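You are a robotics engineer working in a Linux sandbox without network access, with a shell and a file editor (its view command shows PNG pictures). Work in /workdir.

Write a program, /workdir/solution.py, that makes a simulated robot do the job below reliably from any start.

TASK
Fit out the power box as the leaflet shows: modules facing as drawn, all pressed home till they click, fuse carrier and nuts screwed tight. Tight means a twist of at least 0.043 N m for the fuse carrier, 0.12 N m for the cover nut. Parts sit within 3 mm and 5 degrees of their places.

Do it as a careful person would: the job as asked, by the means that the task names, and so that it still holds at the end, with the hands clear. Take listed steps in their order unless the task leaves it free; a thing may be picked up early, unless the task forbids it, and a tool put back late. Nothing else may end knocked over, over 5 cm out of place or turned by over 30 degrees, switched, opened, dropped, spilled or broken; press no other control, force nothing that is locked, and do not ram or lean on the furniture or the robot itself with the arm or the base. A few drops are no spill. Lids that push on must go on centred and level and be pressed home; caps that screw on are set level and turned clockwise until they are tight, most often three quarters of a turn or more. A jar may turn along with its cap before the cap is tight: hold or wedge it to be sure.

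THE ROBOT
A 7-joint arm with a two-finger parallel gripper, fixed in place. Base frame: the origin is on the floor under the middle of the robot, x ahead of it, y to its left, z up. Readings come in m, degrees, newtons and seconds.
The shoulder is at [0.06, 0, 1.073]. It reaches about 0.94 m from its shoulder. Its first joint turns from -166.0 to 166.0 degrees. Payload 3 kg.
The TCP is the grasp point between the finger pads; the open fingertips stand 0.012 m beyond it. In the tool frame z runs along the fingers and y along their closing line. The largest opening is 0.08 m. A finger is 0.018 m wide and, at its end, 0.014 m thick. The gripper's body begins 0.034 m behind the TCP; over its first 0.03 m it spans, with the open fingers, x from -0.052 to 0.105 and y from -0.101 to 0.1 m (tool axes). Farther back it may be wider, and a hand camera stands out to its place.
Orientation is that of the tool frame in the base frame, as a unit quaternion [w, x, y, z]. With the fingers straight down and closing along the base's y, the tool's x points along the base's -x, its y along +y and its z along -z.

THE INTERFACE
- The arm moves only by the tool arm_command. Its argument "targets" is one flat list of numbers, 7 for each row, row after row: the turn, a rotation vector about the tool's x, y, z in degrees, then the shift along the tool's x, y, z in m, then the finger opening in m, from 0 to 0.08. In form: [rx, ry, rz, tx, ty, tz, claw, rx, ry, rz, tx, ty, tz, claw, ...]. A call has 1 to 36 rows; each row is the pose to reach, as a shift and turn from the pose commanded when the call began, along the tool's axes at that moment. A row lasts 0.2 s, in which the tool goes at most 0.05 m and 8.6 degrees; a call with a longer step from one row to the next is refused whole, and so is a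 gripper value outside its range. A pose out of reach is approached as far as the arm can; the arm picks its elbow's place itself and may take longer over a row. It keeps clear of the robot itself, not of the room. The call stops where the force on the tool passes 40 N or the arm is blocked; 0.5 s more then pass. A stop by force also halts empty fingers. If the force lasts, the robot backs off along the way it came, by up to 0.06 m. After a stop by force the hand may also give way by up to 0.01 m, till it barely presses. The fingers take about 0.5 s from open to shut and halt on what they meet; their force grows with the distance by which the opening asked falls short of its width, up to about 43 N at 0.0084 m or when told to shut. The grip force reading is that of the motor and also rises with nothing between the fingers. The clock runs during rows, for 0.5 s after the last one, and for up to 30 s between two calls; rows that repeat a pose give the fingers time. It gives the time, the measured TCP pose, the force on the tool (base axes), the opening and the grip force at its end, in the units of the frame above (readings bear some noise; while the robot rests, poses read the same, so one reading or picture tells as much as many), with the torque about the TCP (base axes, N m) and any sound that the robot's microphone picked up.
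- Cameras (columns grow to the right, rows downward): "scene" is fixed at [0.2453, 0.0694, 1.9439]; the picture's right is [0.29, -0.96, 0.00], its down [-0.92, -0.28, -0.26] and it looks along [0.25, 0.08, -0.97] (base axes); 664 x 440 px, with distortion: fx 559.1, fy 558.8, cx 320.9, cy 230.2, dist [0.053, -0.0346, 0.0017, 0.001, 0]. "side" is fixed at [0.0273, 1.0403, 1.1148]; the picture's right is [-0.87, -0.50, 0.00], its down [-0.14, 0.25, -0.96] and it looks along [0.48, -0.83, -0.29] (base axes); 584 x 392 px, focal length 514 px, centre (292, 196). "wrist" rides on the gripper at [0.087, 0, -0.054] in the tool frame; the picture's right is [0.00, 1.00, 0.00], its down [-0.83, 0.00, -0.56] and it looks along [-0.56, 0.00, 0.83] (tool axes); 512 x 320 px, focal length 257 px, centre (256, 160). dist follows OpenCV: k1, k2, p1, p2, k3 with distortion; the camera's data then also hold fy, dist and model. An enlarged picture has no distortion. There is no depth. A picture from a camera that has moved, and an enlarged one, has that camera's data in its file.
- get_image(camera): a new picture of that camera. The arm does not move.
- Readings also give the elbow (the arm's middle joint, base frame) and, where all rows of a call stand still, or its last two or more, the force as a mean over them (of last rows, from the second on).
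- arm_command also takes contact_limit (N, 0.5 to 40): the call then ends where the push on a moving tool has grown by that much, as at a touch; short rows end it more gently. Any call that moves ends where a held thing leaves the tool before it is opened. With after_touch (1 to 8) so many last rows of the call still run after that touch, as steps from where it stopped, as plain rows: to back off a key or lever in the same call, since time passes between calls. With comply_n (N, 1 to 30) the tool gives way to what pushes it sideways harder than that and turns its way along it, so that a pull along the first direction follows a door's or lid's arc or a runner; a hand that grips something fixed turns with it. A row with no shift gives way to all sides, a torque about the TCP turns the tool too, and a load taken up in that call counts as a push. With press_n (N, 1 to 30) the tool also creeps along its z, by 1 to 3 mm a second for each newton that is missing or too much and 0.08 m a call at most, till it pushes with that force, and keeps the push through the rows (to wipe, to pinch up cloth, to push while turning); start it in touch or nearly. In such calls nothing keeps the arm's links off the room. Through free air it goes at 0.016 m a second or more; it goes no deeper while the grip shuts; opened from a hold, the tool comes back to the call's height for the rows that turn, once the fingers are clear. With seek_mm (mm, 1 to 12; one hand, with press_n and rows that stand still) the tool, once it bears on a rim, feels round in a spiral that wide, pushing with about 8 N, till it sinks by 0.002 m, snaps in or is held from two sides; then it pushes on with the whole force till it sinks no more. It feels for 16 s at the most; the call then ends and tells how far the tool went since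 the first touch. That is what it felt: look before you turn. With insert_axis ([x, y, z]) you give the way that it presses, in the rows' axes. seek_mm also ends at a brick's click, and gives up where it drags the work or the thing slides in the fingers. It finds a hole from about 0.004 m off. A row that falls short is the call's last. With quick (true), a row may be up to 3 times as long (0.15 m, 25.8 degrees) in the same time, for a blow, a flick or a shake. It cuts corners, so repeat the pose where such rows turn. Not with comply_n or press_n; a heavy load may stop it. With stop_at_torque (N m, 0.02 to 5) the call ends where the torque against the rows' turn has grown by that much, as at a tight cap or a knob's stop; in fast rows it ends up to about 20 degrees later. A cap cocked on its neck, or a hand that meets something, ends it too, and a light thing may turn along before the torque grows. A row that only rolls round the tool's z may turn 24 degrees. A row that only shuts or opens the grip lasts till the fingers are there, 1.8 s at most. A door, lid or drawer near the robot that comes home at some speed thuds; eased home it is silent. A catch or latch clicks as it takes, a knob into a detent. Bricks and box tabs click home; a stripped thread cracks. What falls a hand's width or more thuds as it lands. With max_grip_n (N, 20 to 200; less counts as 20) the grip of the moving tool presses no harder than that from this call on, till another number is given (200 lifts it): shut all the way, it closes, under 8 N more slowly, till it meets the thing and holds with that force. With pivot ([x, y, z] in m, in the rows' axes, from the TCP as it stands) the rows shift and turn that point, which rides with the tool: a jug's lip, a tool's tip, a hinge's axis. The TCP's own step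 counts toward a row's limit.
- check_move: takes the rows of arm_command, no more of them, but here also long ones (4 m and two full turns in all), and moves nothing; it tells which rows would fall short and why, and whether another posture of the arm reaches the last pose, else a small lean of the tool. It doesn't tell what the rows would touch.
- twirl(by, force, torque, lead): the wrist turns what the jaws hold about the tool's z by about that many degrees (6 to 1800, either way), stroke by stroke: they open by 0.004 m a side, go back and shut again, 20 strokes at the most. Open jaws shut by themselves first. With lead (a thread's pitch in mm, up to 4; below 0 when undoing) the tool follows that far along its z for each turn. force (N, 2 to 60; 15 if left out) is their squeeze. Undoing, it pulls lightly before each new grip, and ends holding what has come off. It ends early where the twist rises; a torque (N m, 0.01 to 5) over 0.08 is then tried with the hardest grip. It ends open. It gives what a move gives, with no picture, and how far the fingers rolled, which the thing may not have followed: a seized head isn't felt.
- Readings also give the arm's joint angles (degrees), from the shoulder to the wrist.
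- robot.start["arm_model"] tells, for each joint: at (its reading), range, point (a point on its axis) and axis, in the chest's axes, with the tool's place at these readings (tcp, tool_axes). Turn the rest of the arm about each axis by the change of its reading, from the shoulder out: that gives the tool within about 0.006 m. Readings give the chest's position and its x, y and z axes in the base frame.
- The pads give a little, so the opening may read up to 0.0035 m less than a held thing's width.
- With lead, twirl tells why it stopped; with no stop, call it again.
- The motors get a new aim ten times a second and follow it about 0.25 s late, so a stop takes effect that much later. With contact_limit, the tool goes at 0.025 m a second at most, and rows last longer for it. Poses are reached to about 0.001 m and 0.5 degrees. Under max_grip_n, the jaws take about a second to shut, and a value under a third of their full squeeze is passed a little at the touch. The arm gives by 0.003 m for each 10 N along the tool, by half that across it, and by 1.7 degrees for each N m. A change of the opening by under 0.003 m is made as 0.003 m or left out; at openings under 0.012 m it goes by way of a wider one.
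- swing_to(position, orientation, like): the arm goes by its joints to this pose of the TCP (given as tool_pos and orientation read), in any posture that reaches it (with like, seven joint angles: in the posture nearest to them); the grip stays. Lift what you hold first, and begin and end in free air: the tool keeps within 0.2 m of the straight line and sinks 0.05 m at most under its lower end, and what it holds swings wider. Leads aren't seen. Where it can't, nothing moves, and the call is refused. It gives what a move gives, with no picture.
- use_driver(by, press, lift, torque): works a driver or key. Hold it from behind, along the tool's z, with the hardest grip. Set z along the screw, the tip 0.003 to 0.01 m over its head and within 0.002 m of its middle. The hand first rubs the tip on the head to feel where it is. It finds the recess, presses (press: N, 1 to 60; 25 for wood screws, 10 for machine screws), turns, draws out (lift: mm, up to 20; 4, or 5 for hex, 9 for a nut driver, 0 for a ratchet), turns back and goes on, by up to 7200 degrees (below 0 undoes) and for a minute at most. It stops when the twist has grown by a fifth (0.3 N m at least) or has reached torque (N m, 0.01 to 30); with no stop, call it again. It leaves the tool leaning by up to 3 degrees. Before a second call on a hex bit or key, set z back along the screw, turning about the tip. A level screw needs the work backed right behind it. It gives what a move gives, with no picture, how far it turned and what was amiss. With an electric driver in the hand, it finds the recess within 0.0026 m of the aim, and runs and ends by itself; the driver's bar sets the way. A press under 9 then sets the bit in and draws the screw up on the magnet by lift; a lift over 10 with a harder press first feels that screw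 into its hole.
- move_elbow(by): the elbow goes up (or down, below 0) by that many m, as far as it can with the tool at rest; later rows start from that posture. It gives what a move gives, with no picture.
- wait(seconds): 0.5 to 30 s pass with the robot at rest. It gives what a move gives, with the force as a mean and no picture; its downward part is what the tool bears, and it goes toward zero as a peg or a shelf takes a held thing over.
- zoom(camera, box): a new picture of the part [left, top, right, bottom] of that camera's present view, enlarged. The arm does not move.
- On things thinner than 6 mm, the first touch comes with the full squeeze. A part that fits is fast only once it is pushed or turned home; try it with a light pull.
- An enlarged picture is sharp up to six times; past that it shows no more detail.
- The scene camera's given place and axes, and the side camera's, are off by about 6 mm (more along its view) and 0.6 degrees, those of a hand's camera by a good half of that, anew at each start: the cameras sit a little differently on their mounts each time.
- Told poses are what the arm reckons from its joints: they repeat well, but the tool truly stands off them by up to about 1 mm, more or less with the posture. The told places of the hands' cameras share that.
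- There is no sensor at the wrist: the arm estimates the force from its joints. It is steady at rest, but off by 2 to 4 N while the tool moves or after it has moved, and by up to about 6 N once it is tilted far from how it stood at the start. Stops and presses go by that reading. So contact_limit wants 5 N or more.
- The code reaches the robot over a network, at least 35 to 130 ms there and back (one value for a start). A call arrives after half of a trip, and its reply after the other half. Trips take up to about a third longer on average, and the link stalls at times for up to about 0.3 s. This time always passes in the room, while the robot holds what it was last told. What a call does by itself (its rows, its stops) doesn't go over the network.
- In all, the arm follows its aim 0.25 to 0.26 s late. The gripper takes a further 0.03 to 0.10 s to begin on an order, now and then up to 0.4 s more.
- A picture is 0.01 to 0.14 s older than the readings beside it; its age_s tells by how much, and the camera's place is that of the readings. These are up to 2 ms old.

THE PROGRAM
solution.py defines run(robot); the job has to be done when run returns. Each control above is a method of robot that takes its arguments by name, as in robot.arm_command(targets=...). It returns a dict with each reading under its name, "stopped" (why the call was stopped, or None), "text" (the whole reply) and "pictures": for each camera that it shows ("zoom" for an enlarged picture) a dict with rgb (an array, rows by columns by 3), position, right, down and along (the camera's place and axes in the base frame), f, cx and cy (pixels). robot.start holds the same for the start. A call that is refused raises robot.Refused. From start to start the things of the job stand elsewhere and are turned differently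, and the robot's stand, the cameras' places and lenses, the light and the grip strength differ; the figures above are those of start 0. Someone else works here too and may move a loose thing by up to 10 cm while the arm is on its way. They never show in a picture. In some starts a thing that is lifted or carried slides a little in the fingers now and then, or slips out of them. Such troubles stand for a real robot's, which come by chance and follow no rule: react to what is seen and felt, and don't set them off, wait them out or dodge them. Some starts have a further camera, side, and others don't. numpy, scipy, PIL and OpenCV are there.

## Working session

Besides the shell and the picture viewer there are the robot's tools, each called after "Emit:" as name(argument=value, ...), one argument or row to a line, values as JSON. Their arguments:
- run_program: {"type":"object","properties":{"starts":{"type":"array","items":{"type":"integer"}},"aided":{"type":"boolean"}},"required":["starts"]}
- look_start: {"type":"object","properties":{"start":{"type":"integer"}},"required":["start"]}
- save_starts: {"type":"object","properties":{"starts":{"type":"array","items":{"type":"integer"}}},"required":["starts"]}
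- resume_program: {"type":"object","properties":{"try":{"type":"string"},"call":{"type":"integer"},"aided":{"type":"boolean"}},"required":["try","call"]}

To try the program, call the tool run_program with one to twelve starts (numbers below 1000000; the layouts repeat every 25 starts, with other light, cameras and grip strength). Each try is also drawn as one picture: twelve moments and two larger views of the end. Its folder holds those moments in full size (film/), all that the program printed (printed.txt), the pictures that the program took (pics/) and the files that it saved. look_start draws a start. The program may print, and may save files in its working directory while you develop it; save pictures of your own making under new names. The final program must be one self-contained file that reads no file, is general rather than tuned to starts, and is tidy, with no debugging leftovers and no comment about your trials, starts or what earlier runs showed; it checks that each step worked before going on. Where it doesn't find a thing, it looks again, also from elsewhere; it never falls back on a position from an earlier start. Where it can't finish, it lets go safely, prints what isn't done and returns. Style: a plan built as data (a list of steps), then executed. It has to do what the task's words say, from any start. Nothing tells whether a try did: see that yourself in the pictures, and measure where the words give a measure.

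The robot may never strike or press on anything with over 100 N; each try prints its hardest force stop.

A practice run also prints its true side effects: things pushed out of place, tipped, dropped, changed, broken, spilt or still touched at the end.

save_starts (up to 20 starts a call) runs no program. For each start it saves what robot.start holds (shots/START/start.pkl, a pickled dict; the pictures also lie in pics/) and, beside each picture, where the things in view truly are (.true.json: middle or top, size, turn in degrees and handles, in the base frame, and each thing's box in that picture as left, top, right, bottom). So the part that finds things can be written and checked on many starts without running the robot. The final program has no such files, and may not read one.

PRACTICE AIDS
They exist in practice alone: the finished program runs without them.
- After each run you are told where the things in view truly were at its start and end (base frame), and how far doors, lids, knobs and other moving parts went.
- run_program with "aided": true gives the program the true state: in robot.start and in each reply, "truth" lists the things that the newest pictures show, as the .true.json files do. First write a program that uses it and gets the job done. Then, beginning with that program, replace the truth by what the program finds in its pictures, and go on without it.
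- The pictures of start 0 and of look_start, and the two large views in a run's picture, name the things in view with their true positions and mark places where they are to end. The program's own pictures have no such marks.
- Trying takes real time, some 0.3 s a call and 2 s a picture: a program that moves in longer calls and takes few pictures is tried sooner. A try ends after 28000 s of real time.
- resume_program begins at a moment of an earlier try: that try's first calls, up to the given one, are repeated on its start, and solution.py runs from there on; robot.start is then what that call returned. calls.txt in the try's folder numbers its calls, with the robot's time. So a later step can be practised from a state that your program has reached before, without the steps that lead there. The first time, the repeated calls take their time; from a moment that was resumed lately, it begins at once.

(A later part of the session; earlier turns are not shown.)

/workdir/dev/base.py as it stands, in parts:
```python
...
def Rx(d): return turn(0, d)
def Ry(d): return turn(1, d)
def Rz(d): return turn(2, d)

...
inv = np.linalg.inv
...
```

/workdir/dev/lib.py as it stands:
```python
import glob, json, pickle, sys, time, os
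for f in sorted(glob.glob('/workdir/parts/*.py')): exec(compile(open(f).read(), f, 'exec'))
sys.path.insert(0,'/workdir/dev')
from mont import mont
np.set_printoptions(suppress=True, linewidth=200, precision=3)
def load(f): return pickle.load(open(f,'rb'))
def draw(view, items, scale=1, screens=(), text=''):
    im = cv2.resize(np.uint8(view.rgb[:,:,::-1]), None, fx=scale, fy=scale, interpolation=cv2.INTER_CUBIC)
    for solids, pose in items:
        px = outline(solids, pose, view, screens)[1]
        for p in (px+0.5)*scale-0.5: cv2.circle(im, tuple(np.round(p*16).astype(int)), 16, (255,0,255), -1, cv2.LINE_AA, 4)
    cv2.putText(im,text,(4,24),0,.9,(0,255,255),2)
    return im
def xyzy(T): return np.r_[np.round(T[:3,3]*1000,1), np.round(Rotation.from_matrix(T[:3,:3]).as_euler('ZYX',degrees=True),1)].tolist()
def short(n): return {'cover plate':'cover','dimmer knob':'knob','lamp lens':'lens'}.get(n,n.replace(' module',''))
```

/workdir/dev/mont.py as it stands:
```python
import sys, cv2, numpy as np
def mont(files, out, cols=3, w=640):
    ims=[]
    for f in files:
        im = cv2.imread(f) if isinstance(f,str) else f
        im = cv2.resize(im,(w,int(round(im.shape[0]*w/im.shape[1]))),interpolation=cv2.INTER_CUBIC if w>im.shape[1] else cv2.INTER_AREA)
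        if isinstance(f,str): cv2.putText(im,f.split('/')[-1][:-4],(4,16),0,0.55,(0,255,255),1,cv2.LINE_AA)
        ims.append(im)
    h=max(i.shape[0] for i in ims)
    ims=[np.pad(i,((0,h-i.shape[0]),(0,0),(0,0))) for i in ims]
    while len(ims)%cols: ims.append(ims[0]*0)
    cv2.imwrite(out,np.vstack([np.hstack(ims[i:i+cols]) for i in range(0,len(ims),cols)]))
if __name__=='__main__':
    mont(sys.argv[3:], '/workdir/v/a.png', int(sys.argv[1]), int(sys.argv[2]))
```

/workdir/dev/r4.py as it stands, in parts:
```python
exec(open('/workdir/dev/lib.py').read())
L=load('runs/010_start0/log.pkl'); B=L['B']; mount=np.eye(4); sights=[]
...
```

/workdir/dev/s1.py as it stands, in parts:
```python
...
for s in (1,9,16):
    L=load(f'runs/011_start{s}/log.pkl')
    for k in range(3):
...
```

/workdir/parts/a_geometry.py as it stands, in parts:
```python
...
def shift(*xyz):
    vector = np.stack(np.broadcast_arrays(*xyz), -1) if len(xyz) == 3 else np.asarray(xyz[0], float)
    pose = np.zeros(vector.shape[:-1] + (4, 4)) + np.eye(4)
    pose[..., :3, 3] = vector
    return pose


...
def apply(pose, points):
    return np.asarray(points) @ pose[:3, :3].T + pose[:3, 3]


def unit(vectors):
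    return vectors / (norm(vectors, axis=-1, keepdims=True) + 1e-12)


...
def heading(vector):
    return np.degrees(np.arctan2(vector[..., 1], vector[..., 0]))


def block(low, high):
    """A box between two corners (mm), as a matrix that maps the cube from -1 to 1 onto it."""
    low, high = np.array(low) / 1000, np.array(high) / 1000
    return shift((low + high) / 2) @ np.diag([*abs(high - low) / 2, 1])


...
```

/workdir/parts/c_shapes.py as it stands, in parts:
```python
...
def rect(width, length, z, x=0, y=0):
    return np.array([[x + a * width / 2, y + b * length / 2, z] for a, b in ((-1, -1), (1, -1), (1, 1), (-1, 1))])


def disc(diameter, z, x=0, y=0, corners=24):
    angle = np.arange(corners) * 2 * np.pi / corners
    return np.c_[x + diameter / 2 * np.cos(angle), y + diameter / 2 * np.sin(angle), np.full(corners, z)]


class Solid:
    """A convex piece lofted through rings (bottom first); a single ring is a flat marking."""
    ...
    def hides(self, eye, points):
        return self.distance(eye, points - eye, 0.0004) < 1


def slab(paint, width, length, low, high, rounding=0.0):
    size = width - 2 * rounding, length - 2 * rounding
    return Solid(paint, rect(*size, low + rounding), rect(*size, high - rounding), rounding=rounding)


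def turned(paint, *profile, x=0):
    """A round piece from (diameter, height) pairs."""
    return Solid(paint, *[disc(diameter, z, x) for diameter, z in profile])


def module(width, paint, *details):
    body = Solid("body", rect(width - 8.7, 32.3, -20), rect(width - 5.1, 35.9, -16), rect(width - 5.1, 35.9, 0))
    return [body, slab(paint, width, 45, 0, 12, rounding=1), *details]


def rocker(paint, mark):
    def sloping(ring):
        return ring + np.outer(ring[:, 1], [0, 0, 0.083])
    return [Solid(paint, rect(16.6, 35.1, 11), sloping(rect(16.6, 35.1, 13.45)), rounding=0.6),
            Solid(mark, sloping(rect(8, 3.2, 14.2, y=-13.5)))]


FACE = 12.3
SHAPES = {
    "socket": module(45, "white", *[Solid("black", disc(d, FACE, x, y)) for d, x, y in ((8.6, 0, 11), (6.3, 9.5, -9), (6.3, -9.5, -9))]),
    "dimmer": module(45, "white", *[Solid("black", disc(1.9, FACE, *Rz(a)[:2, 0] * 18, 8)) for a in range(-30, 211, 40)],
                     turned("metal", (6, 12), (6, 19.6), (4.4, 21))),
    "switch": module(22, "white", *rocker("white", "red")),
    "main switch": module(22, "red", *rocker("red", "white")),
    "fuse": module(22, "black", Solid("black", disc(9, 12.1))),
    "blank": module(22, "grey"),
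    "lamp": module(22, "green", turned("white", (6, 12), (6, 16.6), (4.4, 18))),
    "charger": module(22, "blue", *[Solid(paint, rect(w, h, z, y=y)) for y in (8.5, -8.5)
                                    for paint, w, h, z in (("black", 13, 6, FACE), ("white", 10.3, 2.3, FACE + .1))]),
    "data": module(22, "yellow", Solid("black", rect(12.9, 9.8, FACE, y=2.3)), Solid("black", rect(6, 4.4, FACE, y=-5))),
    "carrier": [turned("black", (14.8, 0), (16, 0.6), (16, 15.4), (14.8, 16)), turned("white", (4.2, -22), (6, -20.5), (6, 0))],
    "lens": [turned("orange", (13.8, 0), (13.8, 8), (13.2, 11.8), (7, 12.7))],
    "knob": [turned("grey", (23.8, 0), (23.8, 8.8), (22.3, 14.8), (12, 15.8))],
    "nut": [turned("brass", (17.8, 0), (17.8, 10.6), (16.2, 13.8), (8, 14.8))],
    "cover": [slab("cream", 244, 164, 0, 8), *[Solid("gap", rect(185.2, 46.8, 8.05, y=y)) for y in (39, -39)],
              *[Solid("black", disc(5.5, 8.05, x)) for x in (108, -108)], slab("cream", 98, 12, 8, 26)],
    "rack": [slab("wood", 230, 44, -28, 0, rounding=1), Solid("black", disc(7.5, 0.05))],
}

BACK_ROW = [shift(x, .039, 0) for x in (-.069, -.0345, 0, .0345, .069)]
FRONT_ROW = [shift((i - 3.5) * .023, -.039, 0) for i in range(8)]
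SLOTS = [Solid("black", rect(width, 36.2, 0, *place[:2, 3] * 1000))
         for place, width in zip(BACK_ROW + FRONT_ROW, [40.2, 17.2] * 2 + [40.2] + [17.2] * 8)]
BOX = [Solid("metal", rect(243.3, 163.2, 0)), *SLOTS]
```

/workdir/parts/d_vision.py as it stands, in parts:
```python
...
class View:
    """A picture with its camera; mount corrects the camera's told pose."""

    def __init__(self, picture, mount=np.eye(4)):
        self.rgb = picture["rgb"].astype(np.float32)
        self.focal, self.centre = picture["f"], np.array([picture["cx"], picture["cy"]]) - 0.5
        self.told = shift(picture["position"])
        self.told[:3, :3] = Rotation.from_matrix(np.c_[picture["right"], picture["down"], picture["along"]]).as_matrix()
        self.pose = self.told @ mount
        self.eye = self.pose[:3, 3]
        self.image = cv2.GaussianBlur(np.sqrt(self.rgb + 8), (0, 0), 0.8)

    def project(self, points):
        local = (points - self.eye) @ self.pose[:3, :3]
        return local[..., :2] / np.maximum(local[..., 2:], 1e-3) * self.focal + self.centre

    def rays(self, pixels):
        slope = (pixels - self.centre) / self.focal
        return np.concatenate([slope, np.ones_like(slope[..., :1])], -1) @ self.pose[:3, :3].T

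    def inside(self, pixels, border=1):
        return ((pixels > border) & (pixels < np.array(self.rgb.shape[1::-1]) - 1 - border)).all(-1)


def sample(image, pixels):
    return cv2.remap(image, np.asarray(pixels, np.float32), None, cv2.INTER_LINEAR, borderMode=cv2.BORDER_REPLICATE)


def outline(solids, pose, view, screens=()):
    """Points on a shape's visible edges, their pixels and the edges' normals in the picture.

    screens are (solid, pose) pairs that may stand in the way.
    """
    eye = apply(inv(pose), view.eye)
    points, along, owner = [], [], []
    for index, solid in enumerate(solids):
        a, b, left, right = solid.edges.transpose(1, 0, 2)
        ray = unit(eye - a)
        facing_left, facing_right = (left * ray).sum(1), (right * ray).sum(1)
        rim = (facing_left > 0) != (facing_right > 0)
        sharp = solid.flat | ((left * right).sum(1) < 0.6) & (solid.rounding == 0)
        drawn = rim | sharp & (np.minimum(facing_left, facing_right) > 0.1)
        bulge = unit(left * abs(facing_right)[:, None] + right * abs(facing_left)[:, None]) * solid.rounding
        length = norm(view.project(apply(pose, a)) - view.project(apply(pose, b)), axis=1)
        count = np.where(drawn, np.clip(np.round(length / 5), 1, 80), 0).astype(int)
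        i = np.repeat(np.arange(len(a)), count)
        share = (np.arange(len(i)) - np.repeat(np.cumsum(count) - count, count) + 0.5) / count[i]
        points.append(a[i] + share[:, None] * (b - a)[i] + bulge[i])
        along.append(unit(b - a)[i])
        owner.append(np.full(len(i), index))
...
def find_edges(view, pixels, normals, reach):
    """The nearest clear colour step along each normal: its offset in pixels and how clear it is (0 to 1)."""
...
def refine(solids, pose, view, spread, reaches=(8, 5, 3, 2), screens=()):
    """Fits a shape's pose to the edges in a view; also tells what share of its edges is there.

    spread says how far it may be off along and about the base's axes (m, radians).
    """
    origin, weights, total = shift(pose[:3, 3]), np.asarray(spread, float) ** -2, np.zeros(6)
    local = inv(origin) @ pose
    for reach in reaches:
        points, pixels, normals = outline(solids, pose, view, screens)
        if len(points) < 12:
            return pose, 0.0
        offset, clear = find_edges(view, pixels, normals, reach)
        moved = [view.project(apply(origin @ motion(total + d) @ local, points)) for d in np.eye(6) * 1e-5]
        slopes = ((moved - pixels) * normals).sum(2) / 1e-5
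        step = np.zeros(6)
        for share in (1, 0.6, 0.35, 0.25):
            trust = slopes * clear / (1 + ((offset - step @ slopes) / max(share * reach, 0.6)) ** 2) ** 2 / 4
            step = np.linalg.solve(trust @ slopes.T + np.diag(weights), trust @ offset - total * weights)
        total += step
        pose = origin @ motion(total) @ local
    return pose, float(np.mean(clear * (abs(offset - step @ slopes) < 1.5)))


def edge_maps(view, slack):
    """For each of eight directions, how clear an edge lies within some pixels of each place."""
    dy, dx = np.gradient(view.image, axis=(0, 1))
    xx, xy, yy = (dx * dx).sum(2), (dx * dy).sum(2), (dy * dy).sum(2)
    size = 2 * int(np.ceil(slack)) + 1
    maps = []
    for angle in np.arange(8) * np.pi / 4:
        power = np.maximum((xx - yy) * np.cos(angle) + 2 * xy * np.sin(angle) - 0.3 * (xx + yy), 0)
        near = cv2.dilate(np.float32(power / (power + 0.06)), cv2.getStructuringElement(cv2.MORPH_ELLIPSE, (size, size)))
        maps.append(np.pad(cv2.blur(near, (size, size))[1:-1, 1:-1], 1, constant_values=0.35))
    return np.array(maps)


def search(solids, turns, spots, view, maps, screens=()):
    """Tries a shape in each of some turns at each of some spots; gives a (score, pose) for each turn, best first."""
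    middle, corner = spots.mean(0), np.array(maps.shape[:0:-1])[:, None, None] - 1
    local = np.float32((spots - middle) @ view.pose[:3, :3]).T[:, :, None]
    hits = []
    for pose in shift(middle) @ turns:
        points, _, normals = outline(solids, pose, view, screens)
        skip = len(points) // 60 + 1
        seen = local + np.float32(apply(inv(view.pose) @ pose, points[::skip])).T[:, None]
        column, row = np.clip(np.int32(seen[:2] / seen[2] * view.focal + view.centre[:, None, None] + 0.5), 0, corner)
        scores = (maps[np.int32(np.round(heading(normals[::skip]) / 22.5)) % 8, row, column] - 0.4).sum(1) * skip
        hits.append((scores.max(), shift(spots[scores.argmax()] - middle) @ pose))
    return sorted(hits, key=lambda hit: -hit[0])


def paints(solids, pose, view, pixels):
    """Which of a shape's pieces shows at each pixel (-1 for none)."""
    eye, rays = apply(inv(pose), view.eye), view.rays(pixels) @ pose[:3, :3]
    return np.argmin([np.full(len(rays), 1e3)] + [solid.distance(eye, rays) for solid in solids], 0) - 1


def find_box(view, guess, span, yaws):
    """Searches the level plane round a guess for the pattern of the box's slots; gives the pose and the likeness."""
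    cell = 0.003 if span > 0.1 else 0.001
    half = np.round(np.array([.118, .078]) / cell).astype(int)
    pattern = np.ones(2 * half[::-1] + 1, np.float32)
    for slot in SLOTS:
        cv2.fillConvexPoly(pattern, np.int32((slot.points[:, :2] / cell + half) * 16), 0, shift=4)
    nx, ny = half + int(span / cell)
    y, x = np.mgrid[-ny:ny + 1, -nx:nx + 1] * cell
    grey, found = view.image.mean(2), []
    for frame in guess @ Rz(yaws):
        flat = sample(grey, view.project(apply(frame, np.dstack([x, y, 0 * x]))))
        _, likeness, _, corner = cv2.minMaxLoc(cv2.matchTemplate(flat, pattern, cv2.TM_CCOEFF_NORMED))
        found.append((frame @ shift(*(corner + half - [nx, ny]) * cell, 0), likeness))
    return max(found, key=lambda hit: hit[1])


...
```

View /workdir/v/a.png

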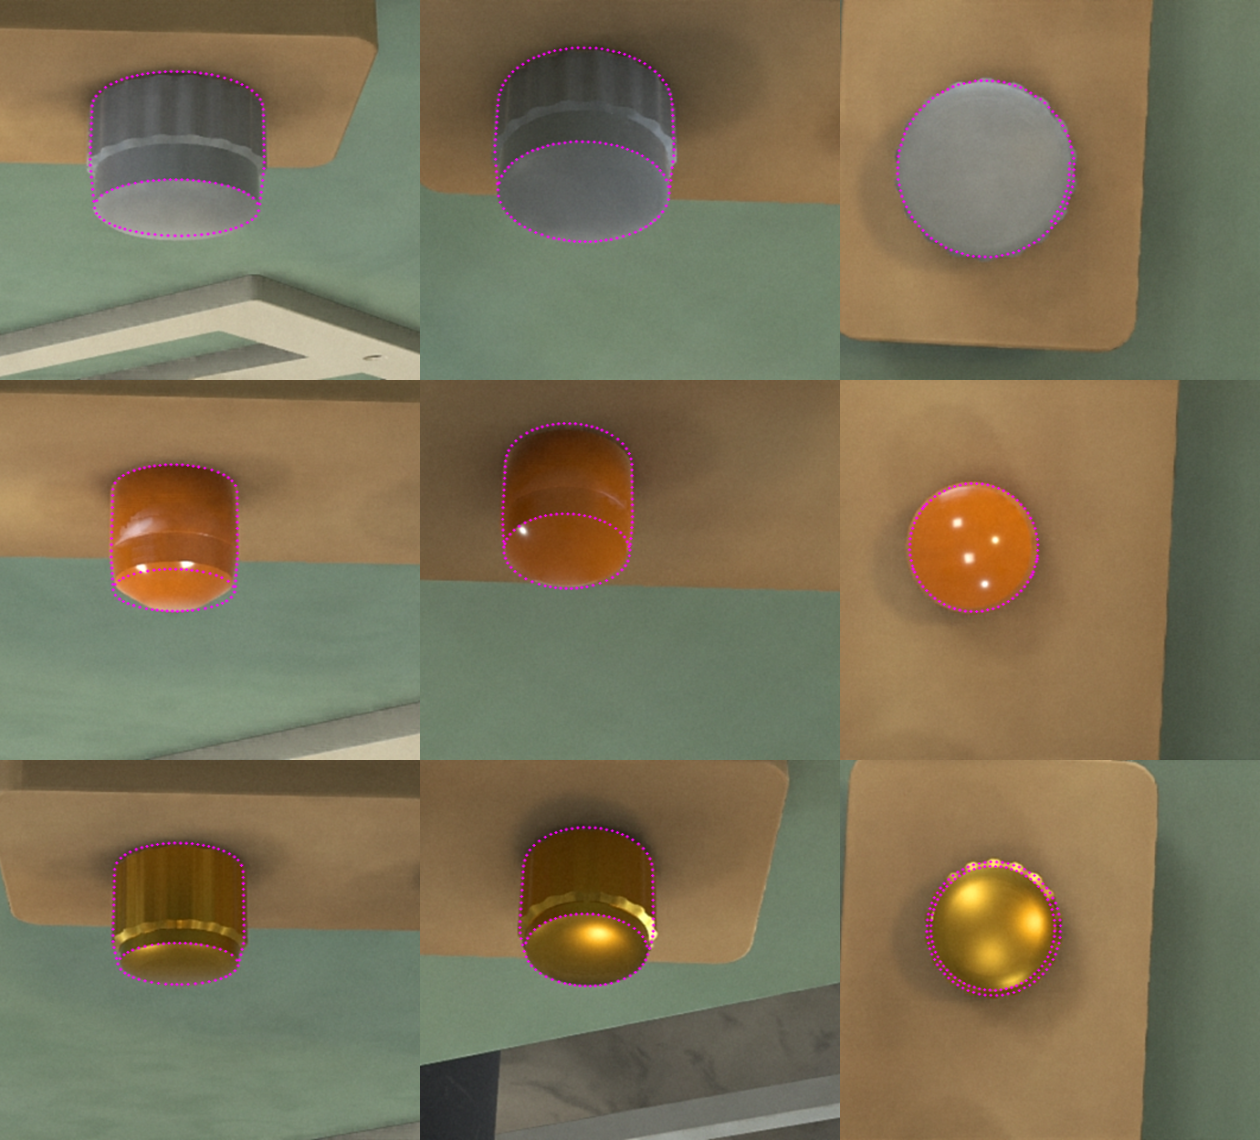

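```bash
cd /workdir && python - <<'E'
s=open('parts/c_shapes.py').read()
i=s.index('FACE = 12.3')
s=s[:i]+'''FACE = 12.3
BACK_ROW = [shift(x, .039, 0) for x in (-.069, -.0345, 0, .0345, .069)]
FRONT_ROW = [shift((i - 3.5) * .023, -.039, 0) for i in range(8)]
STUDS = [shift(x, 0, 0) for x in (-.108, .108)]
SLOTS = [Solid("black", rect(width, 36.2, 0.05, *place[:2, 3] * 1000))
         for place, width in zip(BACK_ROW + FRONT_ROW, [40.2, 17.2] * 2 + [40.2] + [17.2] * 8)]
BOX_TOP = [Solid("metal", rect(243.3, 163.2, 0)), *SLOTS]
BOX_HEIGHT = 0.045
TABLE = rect(1.2, 0.7, -BOX_HEIGHT, y=0.095)        # its corners, from the box that is screwed to it

SHAPES = {
    "socket": module(45, "white", *[Solid("black", disc(d, FACE, x, y)) for d, x, y in ((8.6, 0, 11), (6.3, 9.5, -9), (6.3, -9.5, -9))]),
    "dimmer": module(45, "white", *[Solid("black", disc(1.9, FACE, *Rz(a)[:2, 0] * 18, 8)) for a in range(-30, 211, 40)],
                     turned("metal", (6, 12), (6, 19.6), (4.4, 21))),
    "switch": module(22, "white", *rocker("white", "red")),
    "main switch": module(22, "red", *rocker("red", "white")),
    "fuse": module(22, "body", Solid("black", disc(9, 12.1))),
    "blank": module(22, "grey"),
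    "lamp": module(22, "green", turned("white", (6, 12), (6, 16.6), (4.4, 18))),
    "charger": module(22, "blue", *[Solid(paint, rect(w, h, z, y=y)) for y in (8.5, -8.5)
                                    for paint, w, h, z in (("black", 13, 6, FACE), ("white", 10.3, 2.3, FACE + .1))]),
    "data": module(22, "yellow", Solid("black", rect(12.9, 9.8, FACE, y=2.3)), Solid("black", rect(6, 4.4, FACE, y=-5))),
    "carrier": [turned("black", (14.8, 0), (16, 0.6), (16, 15.4), (14.8, 16)), turned("white", (4.2, -22), (6, -20.5), (6, 0))],
    "lens": [turned("orange", (13.8, 0), (13.8, 7.8), (13.1, 11.3), (7, 12.5))],
    "knob": [turned("grey", (23.8, 0), (23.8, 8.8), (22.3, 14.8), (12, 15.8))],
    "nut": [turned("brass", (17.8, 0), (17.8, 10.6), (16.2, 13.8), (8, 14.8))],
    "cover": [slab("cream", 244, 164, 0, 8), *[Solid("gap", rect(185.2, 46.8, 8.05, y=y)) for y in (39, -39)],
              *[Solid("black", disc(5.5, 8.05, x)) for x in (108, -108)], slab("cream", 98, 12, 8, 26)],
    "rack": [slab("wood", 230, 44, -28, 0, rounding=1), Solid("black", disc(7.5, 0.05))],
    "box": [slab("metal", 244, 164, -45, 0), *SLOTS, slab("metal", 284, 24, -45, -38),
            *[turned("metal", (5, 0), (5, 17), x=x) for x in (-108, 108)]],
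    "leaflet": [Solid("gap", rect(420, 297, -4, y=148.5), rect(420, 297, 0, y=148.5))],
    "easel": [Solid("gap", rect(420, 150, 0, y=80), rect(420, 150, 4, y=80))],
    "finger": [Solid("gap", rect(18, 14, -6, y=7), rect(18, 14, 12, y=7)),
               Solid("gap", rect(22, 19, -34, y=17.5), rect(22, 19, -6, y=17.5))],
}
BLOCKS = {kind: np.array([block(s.points.min(0) * 1000 - s.rounding * 1000, s.points.max(0) * 1000 + s.rounding * 1000)
                          for s in solids if not s.flat]) for kind, solids in SHAPES.items()}
CORNERS = {kind: np.vstack([s.points + s.rounding * np.sign(s.points - s.points.mean(0)) for s in solids if not s.flat])
           for kind, solids in SHAPES.items()}

SQUARE = ("socket", "dimmer")
NARROW = ("blank", "switch", "main switch", "fuse", "lamp", "charger", "data")
CAPS = ("lens", "knob", "nut")
ROUND = ("carrier", *CAPS)


@dataclass(eq=False)
class Thing:
    kind: str
    pose: np.ndarray
    mounted: bool = False

    @property
    def solids(self):
        return SHAPES[self.kind]

    @property
    def blocks(self):
        return self.pose @ BLOCKS[self.kind]

    @property
    def corners(self):
        return apply(self.pose, CORNERS[self.kind])

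    @property
    def middle(self):
        return apply(self.pose, (CORNERS[self.kind].min(0) + CORNERS[self.kind].max(0)) / 2)

    @property
    def radius(self):
        return norm(self.corners - self.middle, axis=1).max()

    @property
    def tilt(self):
        return np.degrees(np.arccos(np.clip(self.pose[2, 2], -1, 1)))


def resting(kind, turned_by):
    """A thing's pose, turned so, with its middle over the origin and its lowest point at height 0."""
    thing = Thing(kind, turned_by)
    return shift(*-thing.middle[:2], -thing.corners[:, 2].min()) @ turned_by


def fingers(tool, opening):
    return [Thing("finger", tool @ Rz(side) @ shift(0, opening / 2, 0)) for side in (0, 180)]
'''
open('parts/c_shapes.py','w').write(s)

s=open('parts/d_vision.py').read()
s=s.replace('''    def inside(self''','''    def scale(self, point):
        """Pixels per mm at a point."""
        return self.focal / max((point - self.eye) @ self.pose[:3, 2], 0.01) / 1000

    def on_level(self, pixels, height):
        rays = self.rays(pixels)
        return self.eye + rays * (height - self.eye[2]) / np.minimum(rays[..., 2:], -1e-3)

    def inside(self''')
s=s.replace('''        self.image = cv2.GaussianBlur(np.sqrt(self.rgb + 8), (0, 0), 0.8)
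''','''        self.image = cv2.GaussianBlur(np.sqrt(self.rgb + 8), (0, 0), 0.8)
        red, green, blue = 2 * np.log(self.image).transpose(2, 0, 1)
        self.tints = np.dstack([(red + green + blue) / 3, green - (red + blue) / 2, (red - blue) / 2])
''')
s=s.replace('''def edge_maps(view, slack):
    """For each of eight directions, how clear an edge lies within some pixels of each place."""
    dy, dx = np.gradient(view.image, axis=(0, 1))''','''def edge_maps(image, slack):
    """For each of eight directions, how clear an edge lies within some pixels of each place."""
    dy, dx = np.gradient(image, axis=(0, 1))''')
s=s.replace('''    screens are (solid, pose) pairs that may stand in the way.''','''    screens are things that may stand in the way.''')
s=s.replace('''    for index, solid in enumerate(solids):
        if not solid.flat:
            seen &= ~solid.hides(eye, points) | (owner == index)
    for solid, where in screens:
        seen &= ~solid.hides(apply(inv(where), view.eye), apply(inv(where) @ pose, points))
''','''    for index, solid in enumerate(solids):
        seen &= ~solid.hides(eye, points) | (owner == index)
    for screen in screens:
        back = inv(screen.pose)
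        for solid in screen.solids:
            seen &= ~solid.hides(apply(back, view.eye), apply(back @ pose, points))
''')
i=s.index('def paints('); j=s.index('def find_box')
s=s[:i]+s[j:]
s=s.replace('''        skip = len(points) // 60 + 1
''','''        skip = len(points) // 80 + 1
''')
open('parts/d_vision.py','w').write(s)
s=open('parts/c_shapes.py').read()
s=s.replace('''        return self.distance(eye, points - eye, 0.0004) < 1''','''        return np.zeros(len(points), bool) if self.flat else self.distance(eye, points - eye, 0.0004) < 1''')
open('parts/c_shapes.py','w').write(s)
E
cat > parts/e_recognise.py <<'E'


# ---------------------------------------------------------------- telling things apart

PAINTS = {      # brightness against the table's and its spread; greenness and warmth against grey (all logarithms)
    "table": (-.1, .4, .10, 0), "metal": (0, .8, 0, 0), "cream": (.3, .4, 0, .08), "white": (.55, .35, 0, .03),
    "grey": (.1, .3, 0, 0), "body": (-.5, .3, 0, 0), "black": (-.9, .45, 0, 0), "blue": (-.2, .4, -.03, -.41),
    "green": (-.2, .4, .42, -.04), "red": (-.35, .4, -.49, .57), "yellow": (-.05, .4, .40, .62),
    "wood": (0, .4, .03, .26), "orange": (-.3, .4, .22, .84), "brass": (-.3, .6, .45, .75),
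}
RESTS = [       # kinds of one outline; the ways that it can lie, each with the turns that look different; its look-alike turns
    (NARROW, [(np.eye(4), 180), (Ry(82), 360), (Rx(76), 360), (Rx(180), 180)], [0, 180]),
    (SQUARE, [(np.eye(4), 90), (Ry(80), 360), (Rx(180), 90)], [0, 90, 180, 270]),
    (("carrier",), [(Ry(90), 360), (Rx(180), 1)], [0]),
    *[((kind,), [(np.eye(4), 1), (Ry(90), 360), (Rx(180), 1)], [0]) for kind in CAPS],
]


def table_tint(view, pixels):
    return np.median(sample(view.tints, pixels[None])[0], axis=0)


def misfit(tints, paint):
    """How unlike a paint some pixels are; tints are those of a view, less the table's."""
    if paint not in PAINTS:
        return np.full(tints.shape[:-1], 1.0)
    light, spread, *hue = PAINTS[paint]
    hue, seen = np.array(hue), tints[..., 1:] + PAINTS["table"][2:]
    strength = np.clip(seen @ hue / (hue @ hue + 1e-9), 0.6, 1.3)
    off = norm(seen - strength[..., None] * hue, axis=-1) / (0.03 + 0.15 * norm(hue))
    return np.log(spread / 0.35) + np.log1p(off ** 2 + ((tints[..., 0] - light) / spread) ** 2)


def in_line(things, view, point, radius):
    """Those things that may show near a point in the view."""
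    ray = unit(point - view.eye)
    return [thing for thing in things if norm(np.cross(thing.middle - view.eye, ray)) < thing.radius + 1.5 * radius]


def likelihood(thing, view, others, table):
    """How much better the view is explained with the thing among the others than without it (about mm^2)."""
    scale = view.scale(thing.middle)
    step, pixels = max(round(0.6 * scale), 1), view.project(thing.corners)
    low, high = np.maximum(pixels.min(0) // step, 0), np.minimum(pixels.max(0), np.array(view.rgb.shape[1::-1]) - 1) // step + 1
    row, column = np.mgrid[int(low[1]):max(int(high[1]), int(low[1])), int(low[0]):max(int(high[0]), int(low[0]))].reshape(2, -1) * step
    tints, rays = view.tints[row, column] - table, view.rays(np.c_[column, row])
    depth, cost = np.full(len(rays), 1e3), misfit(tints, "table")
    for shown in [*others, thing]:
        without = cost.copy()
        for solid in shown.solids:
            distance = solid.distance(apply(inv(shown.pose), view.eye), rays @ shown.pose[:3, :3])
            nearer = distance < depth
            depth[nearer], cost[nearer] = distance[nearer], misfit(tints[nearer], solid.paint)
    _, pixels, normals = outline(thing.solids, thing.pose, view, others)
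    if len(pixels) < 12:
        return 0.0
    offset, clear = find_edges(view, pixels, normals, 2)
    return (without - cost).sum() * (step / scale) ** 2 + EDGE * (clear * (abs(offset) < 1.5) - 0.45).sum() * 5 / scale


EDGE = 8


def patch(middle, span, step):
    line = np.arange(-round(span / step), round(span / step) + 1) * step
    return np.array([[x, y, 0] for x in line for y in line]) + middle


def settle(thing, view, others, spread=(.003, .003, .001, .06, .06, .1), reaches=(3, 2, 1.2, 0)):
    """A thing with its pose fitted to the view; reaches are in mm."""
    scale = view.scale(thing.middle)
    pose, _ = refine(thing.solids, thing.pose, view, spread, [max(reach * scale, 2) for reach in reaches], others)
    return Thing(thing.kind, pose)


def recognise(view, spot, span, kinds, others, table):
    """The likeliest thing of these kinds that rests within some span of a spot, and its likelihood."""
    others = in_line(others, view, spot, span + 0.035)
    maps, spots, found = edge_maps(view.image, 1.5 * view.scale(spot)), patch(spot, span, 0.002), []
    for family, rests, facings in RESTS:
        wanted = [kind for kind in family if kind in kinds]
        if not wanted:
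            continue
        core = [solid for solid in SHAPES[wanted[0]][:2] if not solid.flat]
        guesses = []
        for rest, turns in rests:
            hits = search(core, Rz(np.arange(0, turns, 10)) @ resting(family[0], rest), spots, view, maps, others)
            for _, pose in hits[:2]:
                pose = settle(Thing(wanted[0], pose), view, others).pose if len(family) == 1 else \
                    refine(core, pose, view, [.003, .003, .001, .06, .06, .1], [max(r * view.scale(spot), 2) for r in (3, 2, 1.2)], others)[0]
                guesses += [Thing(kind, pose @ Rz(facing)) for kind in wanted for facing in facings]
        found += [(likelihood(thing, view, others, table), thing) for thing in guesses]
    found.sort(key=lambda hit: -hit[0])
    return found
E
cat > dev/t1.py <<'E'
exec(open('/workdir/dev/lib.py').read())
from multiprocessing import Pool
KINDS=NARROW+SQUARE+ROUND
def job(s):
    L=load(f'runs/011_start{s}/log.pkl'); B=L['B']; tz=B[2,3]-.045; out=[]
    v=View(L['wide1'],L['mount']); g=apply(B,patch([0,0,-.045],.5,.02)); g=g[abs(apply(inv(B),g)[:,1])<.23]; px=v.project(g); table=table_tint(v,px[v.inside(px)])
    rng=np.random.default_rng(s)
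    for k in L:
        if not k.startswith(('far','near')): continue
        t=L['truth'][int(k.split('_')[1])]; kind=short(t['name'])
        if kind in('cover','knob','lens'): continue
        v=View(L[k],L['mount']); c=np.array(t['centre']); t0=time.time()
        others=[Thing('box',B),*fingers(L[k]['tool'],.08)]
        tb=table.copy(); like=misfit(v.tints-table,'table')<1.2
        tb[0]=np.median(v.tints[like][:,0]) if like.mean()>.1 else tb[0]
        f=recognise(v,np.r_[c[:2]+rng.uniform(-.008,.008,2),tz],.016,KINDS,others,tb)
        sc,th=f[0]; second=next(h for h in f if h[1].kind!=th.kind)
        out.append((s,k,kind,th.kind,sc,second[1].kind,second[0],norm(th.middle-c)*1000,abs(th.tilt-t['tilt']),time.time()-t0,draw(v,[(th.solids,th.pose)],text=f'{s} {k} {th.kind}')))
    return out
with Pool(2) as p: R=sum(p.map(job,(1,7,9,10,16,21,22,18)),[])
ims=[]
for r in R:
    if r[2]!=r[3] or r[7]>4 or r[8]>15: print(*[round(x,1) if isinstance(x,float) else x for x in r[:-1]]); ims.append(r[-1])
print(len(R),np.mean([r[9] for r in R]))
for k in NARROW+SQUARE: print(k,np.percentile([r[4] for r in R if r[2]==k],[0,10,50]).round(),np.percentile([r[4]-r[6] for r in R if r[2]==k==r[3]],[0,10,50]).round())
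if ims: mont(ims[:20],'v/a.png',5,380)
E
export OMP_NUM_THREADS=1; time python dev/t1.py
```

```text
10 far2_6 fuse blank 1376.2 fuse 1198.7 1.1 0.6 2.1
10 near_6 fuse blank 2316.8 fuse 2027.6 0.9 0.4 2.6
18 near_7 blank fuse 1298.3 blank 1108.9 1.7 0.3 3.5
208 4.639278458861204
blank [1298. 1561. 1808.] [266. 295. 651.]
switch [1895. 2181. 2583.] [149. 359. 643.]
main switch [3398. 4895. 5807.] [ 916. 1905. 2677.]
fuse [1376. 1416. 2139.] [207. 387. 662.]
lamp [2307. 3196. 4247.] [1322. 1489. 1880.]
charger [1706. 3773. 4803.] [ 408. 1751. 2660.]
data [3766. 4446. 5744.] [1586. 2058. 2940.]
socket [3593. 3874. 4630.] [ 784. 1047. 1540.]
dimmer [3353. 3829. 4592.] [ 201.  755. 1211.]
real	8m15.039s
user	15m51.311s
sys	0m2.753s
```

View /workdir/v/a.png

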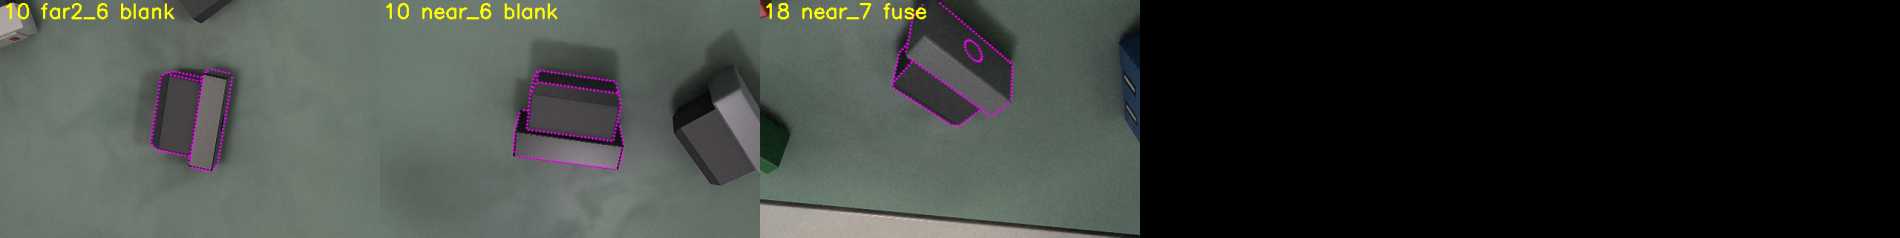

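```bash
cd /workdir && python - <<'E'
s=open('parts/c_shapes.py').read()
s=s.replace('module(22, "body", Solid','module(22, "slate", Solid').replace('module(22, "grey")','module(22, "slate")')
s=s.replace('''    mounted: bool = False
''','''    likelihood: float = 0.0
    mounted: bool = False
''')
open('parts/c_shapes.py','w').write(s)
s=open('parts/d_vision.py').read()
s=s.replace('''    """A picture with its camera; mount corrects the camera's told pose."""

    def __init__(self, picture, mount=np.eye(4)):''','''    """A picture with its camera; mount corrects the camera's told pose."""

    def __init__(self, picture, mount):''')
s=s.replace('''    return pose, float(np.mean(clear * (abs(offset - step @ slopes) < 1.5)))
''','''    return pose, float(np.mean(clear * (abs(offset - step @ slopes) < 1.5)))
''')
open('parts/d_vision.py','w').write(s)
E
cat > parts/e_recognise.py <<'E'


# ---------------------------------------------------------------- telling things apart

PAINTS = {      # brightness against the table's and its spread; greenness and warmth against grey (all logarithms)
    "table": (-.1, .4, .10, 0), "metal": (0, .8, 0, 0), "cream": (.3, .4, 0, .08), "white": (.55, .35, 0, .03),
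    "grey": (.1, .35, 0, 0), "slate": (-.25, .45, 0, 0), "body": (-.5, .3, 0, 0), "black": (-.9, .45, 0, 0),
    "blue": (-.2, .4, -.03, -.41), "green": (-.2, .4, .42, -.04), "red": (-.35, .4, -.49, .57),
    "yellow": (-.05, .4, .40, .62), "wood": (0, .4, .03, .26), "orange": (-.3, .4, .22, .84), "brass": (-.3, .6, .45, .75),
}
FAMILIES = [    # kinds of one outline, and the ways that it can lie, each with the range of turns that look different
    (NARROW, [(np.eye(4), 180), (Ry(82), 360), (Rx(76), 360), (Rx(180), 180)]),
    (SQUARE, [(np.eye(4), 90), (Ry(80), 360), (Rx(180), 90)]),
    (("carrier",), [(Ry(90), 360), (Rx(180), 1)]),
    *[((kind,), [(np.eye(4), 1), (Ry(90), 360), (Rx(180), 1)]) for kind in CAPS],
]


def misfit(tints, paint):
    """How unlike a paint some pixels are."""
    if paint not in PAINTS:
        return np.ones(tints.shape[:-1])
    light, spread, *hue = PAINTS[paint]
    hue, seen = np.array(hue), tints[..., 1:] + PAINTS["table"][2:]
    strength = np.clip(seen @ hue / (hue @ hue + 1e-9), 0.6, 1.3)
    off = ((seen - strength[..., None] * hue) ** 2).sum(-1) / (0.03 + 0.15 * norm(hue)) ** 2
    return np.log(spread / 0.35) + np.log1p(off + ((tints[..., 0] - light) / spread) ** 2)


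def balance(view, table):
    """Makes a view's tints relative to the table's, as bright as the table is in this view."""
    view.tints -= table
    bare = misfit(view.tints, "table") < 1.2
    if bare.mean() > 0.15:
        view.tints[..., 0] -= np.median(view.tints[bare, 0])
    return view


def in_line(things, view, point, radius):
    """Those things that may show near a point in the view."""
    ray = unit(point - view.eye)
    return [thing for thing in things if norm(np.cross(thing.middle - view.eye, ray)) < thing.radius + 1.5 * radius]


def edge_gain(solids, pose, view, others):
    """By how many mm the edges of a shape that are there outweigh those that are missing."""
    _, pixels, normals = outline(solids, pose, view, others)
    if not len(pixels):
        return 0.0
    offset, clear = find_edges(view, pixels, normals, 2)
    return (clear * (abs(offset) < 1.5) - 0.4).sum() * 5 / view.scale(pose[:3, 3])


def likeliest(guesses, view, others):
    """Of some things in about one place, the one that best explains the colours and edges there."""
    scale, pixels = view.scale(guesses[0].middle), np.vstack([view.project(thing.corners) for thing in guesses])
    step, size = max(round(0.7 * scale), 1), np.array(view.rgb.shape[1::-1])
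    low, high = np.clip([pixels.min(0), pixels.max(0) + 1], 0, size).astype(int)
    row, column = np.mgrid[low[1]:high[1]:step, low[0]:high[0]:step].reshape(2, -1)
    tints, rays = view.tints[row, column], view.rays(np.c_[column, row])

    def painted(things, depth, cost):
        for thing in things:
            eye, local = apply(inv(thing.pose), view.eye), rays @ thing.pose[:3, :3]
            for solid in thing.solids:
                distance = solid.distance(eye, local)
                nearer = distance < depth
                depth[nearer], cost[nearer] = distance[nearer], misfit(tints[nearer], solid.paint)
        return depth, cost

    depth, cost = painted(others, np.full(len(rays), 1e3), misfit(tints, "table"))
    for thing in guesses:
        colours = (cost - painted([thing], depth.copy(), cost.copy())[1]).sum() * (step / scale) ** 2
        thing.likelihood = colours + 8 * edge_gain(thing.solids, thing.pose, view, others)
    return max(guesses, key=lambda thing: thing.likelihood)


def fit(solids, pose, view, others, spread=(.003, .003, .001, .06, .06, .1), reaches=(3, 2, 1.2, 0)):
    """As refine, with reaches in mm."""
    scale = view.scale(pose[:3, 3])
    return refine(solids, pose, view, spread, [max(reach * scale, 2) for reach in reaches], others)[0]


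def identify(thing, view, others, kinds):
    """A thing's kind and facing, among those that have its outline."""
    family, facings = (NARROW, (0, 180)) if thing.kind in NARROW else (SQUARE, (0, 90, 180, 270)) if thing.kind in SQUARE else ((), (0,))
    alike = {thing.kind, *[kind for kind in family if kind in kinds]}
    return likeliest([Thing(kind, thing.pose @ Rz(facing)) for kind in sorted(alike) for facing in facings], view, others)


def patch(middle, span, step):
    line = np.arange(-round(span / step), round(span / step) + 1) * step
    return np.array([[x, y, 0] for x in line for y in line]) + middle


def recognise(view, spot, span, kinds, others):
    """The likeliest thing of these kinds that rests within some span of a spot."""
    others = in_line(others, view, spot, span + 0.035)
    maps, spots, found = edge_maps(view.image, 1.5 * view.scale(spot)), patch(spot, span, 0.002), []
    for family, rests in FAMILIES:
        wanted = [kind for kind in family if kind in kinds]
        if wanted:
            core = SHAPES[family[0]][:2]
            poses = [fit(core, pose, view, others, reaches=(3, 2, 1.2)) for rest, turns in rests for _, pose in
                     search(core, Rz(np.arange(0, turns, 10)) @ resting(family[0], rest), spots, view, maps, others)[:2]]
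            poses.sort(key=lambda pose: -edge_gain(core, pose, view, others))
            found += [likeliest([Thing(kind, pose) for kind in wanted], view, others) for pose in poses[:3]]
    return identify(max(found, key=lambda thing: thing.likelihood), view, others, kinds)


def find_flat(kind, view, spots, others):
    """Searches a wide view for the cover or the rack, lying at one of some spots."""
    turns = Rz(np.arange(0, 180, 4)) @ resting(kind, np.eye(4))
    hits = search(SHAPES[kind], turns, spots, view, edge_maps(view.image, 2))[:6]
    poses = [fit(SHAPES[kind], pose, view, others, (.006, .006, .0005, .001, .001, .05), (8, 5, 0)) for _, pose in hits]
    return max((likeliest([Thing(kind, pose)], view, others) for pose in poses), key=lambda thing: thing.likelihood)


def find_leaflet(view, box, others):
    """The leaflet and the foot of its easel, by the outline that it cuts out of the table's green."""
    green = cv2.GaussianBlur(np.clip(view.tints[..., 1], -0.08, -0.02) * 40, (0, 0), 1)[..., None]
    spots = apply(box, patch([0, 0.25, -BOX_HEIGHT], 0.25, 0.005))
    turns = Rz(heading(box[:, 0]) + np.arange(-30, 31, 2)) @ Rx(60)
    _, pose = search(SHAPES["leaflet"], turns, spots, view, edge_maps(green, 2), others)[0]
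    return [Thing("leaflet", pose, mounted=True), Thing("easel", pose @ Rx(-60), mounted=True)]


def silhouettes(view, things, border):
    mask = np.zeros(view.rgb.shape[:2], np.uint8)
    for thing in things:
        for solid in thing.solids:
            cv2.fillConvexPoly(mask, cv2.convexHull(np.int32(np.round(view.project(apply(thing.pose, solid.points))))), 1)
    return cv2.dilate(mask, np.ones((2 * border + 1,) * 2, np.uint8)) > 0


def oddest_spot(view, box, things, tried):
    """The pixel where the table in a wide view shows most of what no known thing explains; None if it is bare."""
    smooth = cv2.medianBlur(np.uint8(view.image * 15), 41) / 15
    oddness = np.clip(norm(view.image - smooth, axis=2) - 0.8, 0, 1.5) + np.clip(misfit(view.tints, "table") - 1.8, 0, 1)
    table = np.zeros(oddness.shape, np.uint8)
    cv2.fillConvexPoly(table, np.int32(view.project(apply(box, TABLE))), 1)
    oddness *= (cv2.erode(table, np.ones((7, 7), np.uint8)) > 0) & ~silhouettes(view, things, 3)
    for pixel in tried:
        cv2.circle(oddness, np.int32(pixel), 8, 0, -1)
    _, most, _, pixel = cv2.minMaxLoc(cv2.GaussianBlur(oddness, (0, 0), 3))
    return (np.array(pixel, float), most) if most > 0.3 else (None, 0)
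E
cat > dev/t2.py <<'E'
exec(open('/workdir/dev/lib.py').read())
from multiprocessing import Pool
def job(s):
    L=load(f'runs/011_start{s}/log.pkl'); B=L['B']; tz=B[2,3]-.045; ims=[]; t0=time.time()
    vs=[View(L[f'wide{k}'],L['mount']) for k in range(3)]
    v=vs[1]; px=v.project(apply(B,patch([0,0,-.045],.24,.02))); table=np.median(sample(v.tints,px[None])[0],0)
    for v in vs: balance(v,table)
    known=[Thing('box',B)]; known+=find_leaflet(vs[1],B,known+fingers(L['wide1']['tool'],.08))
    txt=[s,xyzy(inv(B)@known[2].pose)[:4]]
    for kind in('cover','rack'):
        f=[]
        for k,x in enumerate((.36,0,-.36)):
            f.append(find_flat(kind,vs[k],apply(B,patch([x,0,-.045],.25,.006)),known+fingers(L[f'wide{k}']['tool'],.08)))
        txt+=[kind,[round(t.likelihood) for t in f]]; known.append(max(f,key=lambda t:t.likelihood))
    txt+=[((known[3].middle-L['truth'][0]['centre'])*1000).round()]
    for k,v in enumerate(vs):
        kn=known+fingers(L[f'wide{k}']['tool'],.08); im=draw(v,[(t.solids,t.pose) for t in kn],1); tried=[]
        while len(tried)<60:
            p,m=oddest_spot(v,B,kn,tried)
            if p is None: break
            tried.append(p); c=v.on_level(p,tz+.01); d=[norm(c[:2]-t['centre'][:2]) for t in L['truth'][1:14]]
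            cv2.circle(im,np.int32(p),7,(0,255,255) if min(d)<.025 else (0,0,255),1)
            if min(d)<.025: kn.append(Thing('socket',shift(*L['truth'][1+np.argmin(d)]['centre'][:2],tz+.015)))
            else: cv2.putText(im,'%.1f'%m,np.int32(p)+8,0,.4,(0,0,255),1)
        ims.append(im)
    print(*txt,'%.1f'%(time.time()-t0)); return ims
with Pool(2) as p: R=p.map(job,(1,7,9,10,16,21,22,18))
mont([im for r in R[:4] for im in r],'v/a.png',3,512); mont([im for r in R[4:] for im in r],'v/b.png',3,512)
E
export OMP_NUM_THREADS=1; time python dev/t2.py
```

```text
7 [-10.0, 220.0, -45.0, -0.0] cover [34463, 96, -18414] rack [38072, -1602, -1729] [-0.  0.  1.] 12.6
10 [50.0, 190.0, -45.0, -6.0] cover [32290, 0, -24424] rack [36509, 36665, -9775] [-0.  0.  1.] 12.2
21 [10.0, 200.0, -45.0, 2.0] cover [27481, 362, -15622] rack [35539, -2061, -1722] [ 0. -1.  1.] 11.1
18 [10.0, 205.0, -45.0, -0.0] cover [27707, 29753, -19481] rack [38498, 38502, -3825] [ 0. -1.  2.] 11.6
1 [145.0, 175.0, -45.0, 8.0] cover [33303, 1933, -25270] rack [38167, -565, -14806] [-2. -1.  2.] 12.2
9 [30.0, 205.0, -45.0, -4.0] cover [35020, 319, -21352] rack [37432, -1538, -7357] [ 0.  2. -0.] 12.1
16 [35.0, 140.0, -45.0, 4.0] cover [27260, 1804, -3283] rack [37214, 96, -3267] [-0.  1. -1.] 11.5
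22 [20.0, 215.0, -45.0, -6.0] cover [32339, 373, -19463] rack [38003, -1796, -8250] [1. 1. 0.] 12.4
real	0m49.260s
user	1m34.332s
sys	0m1.452s
```

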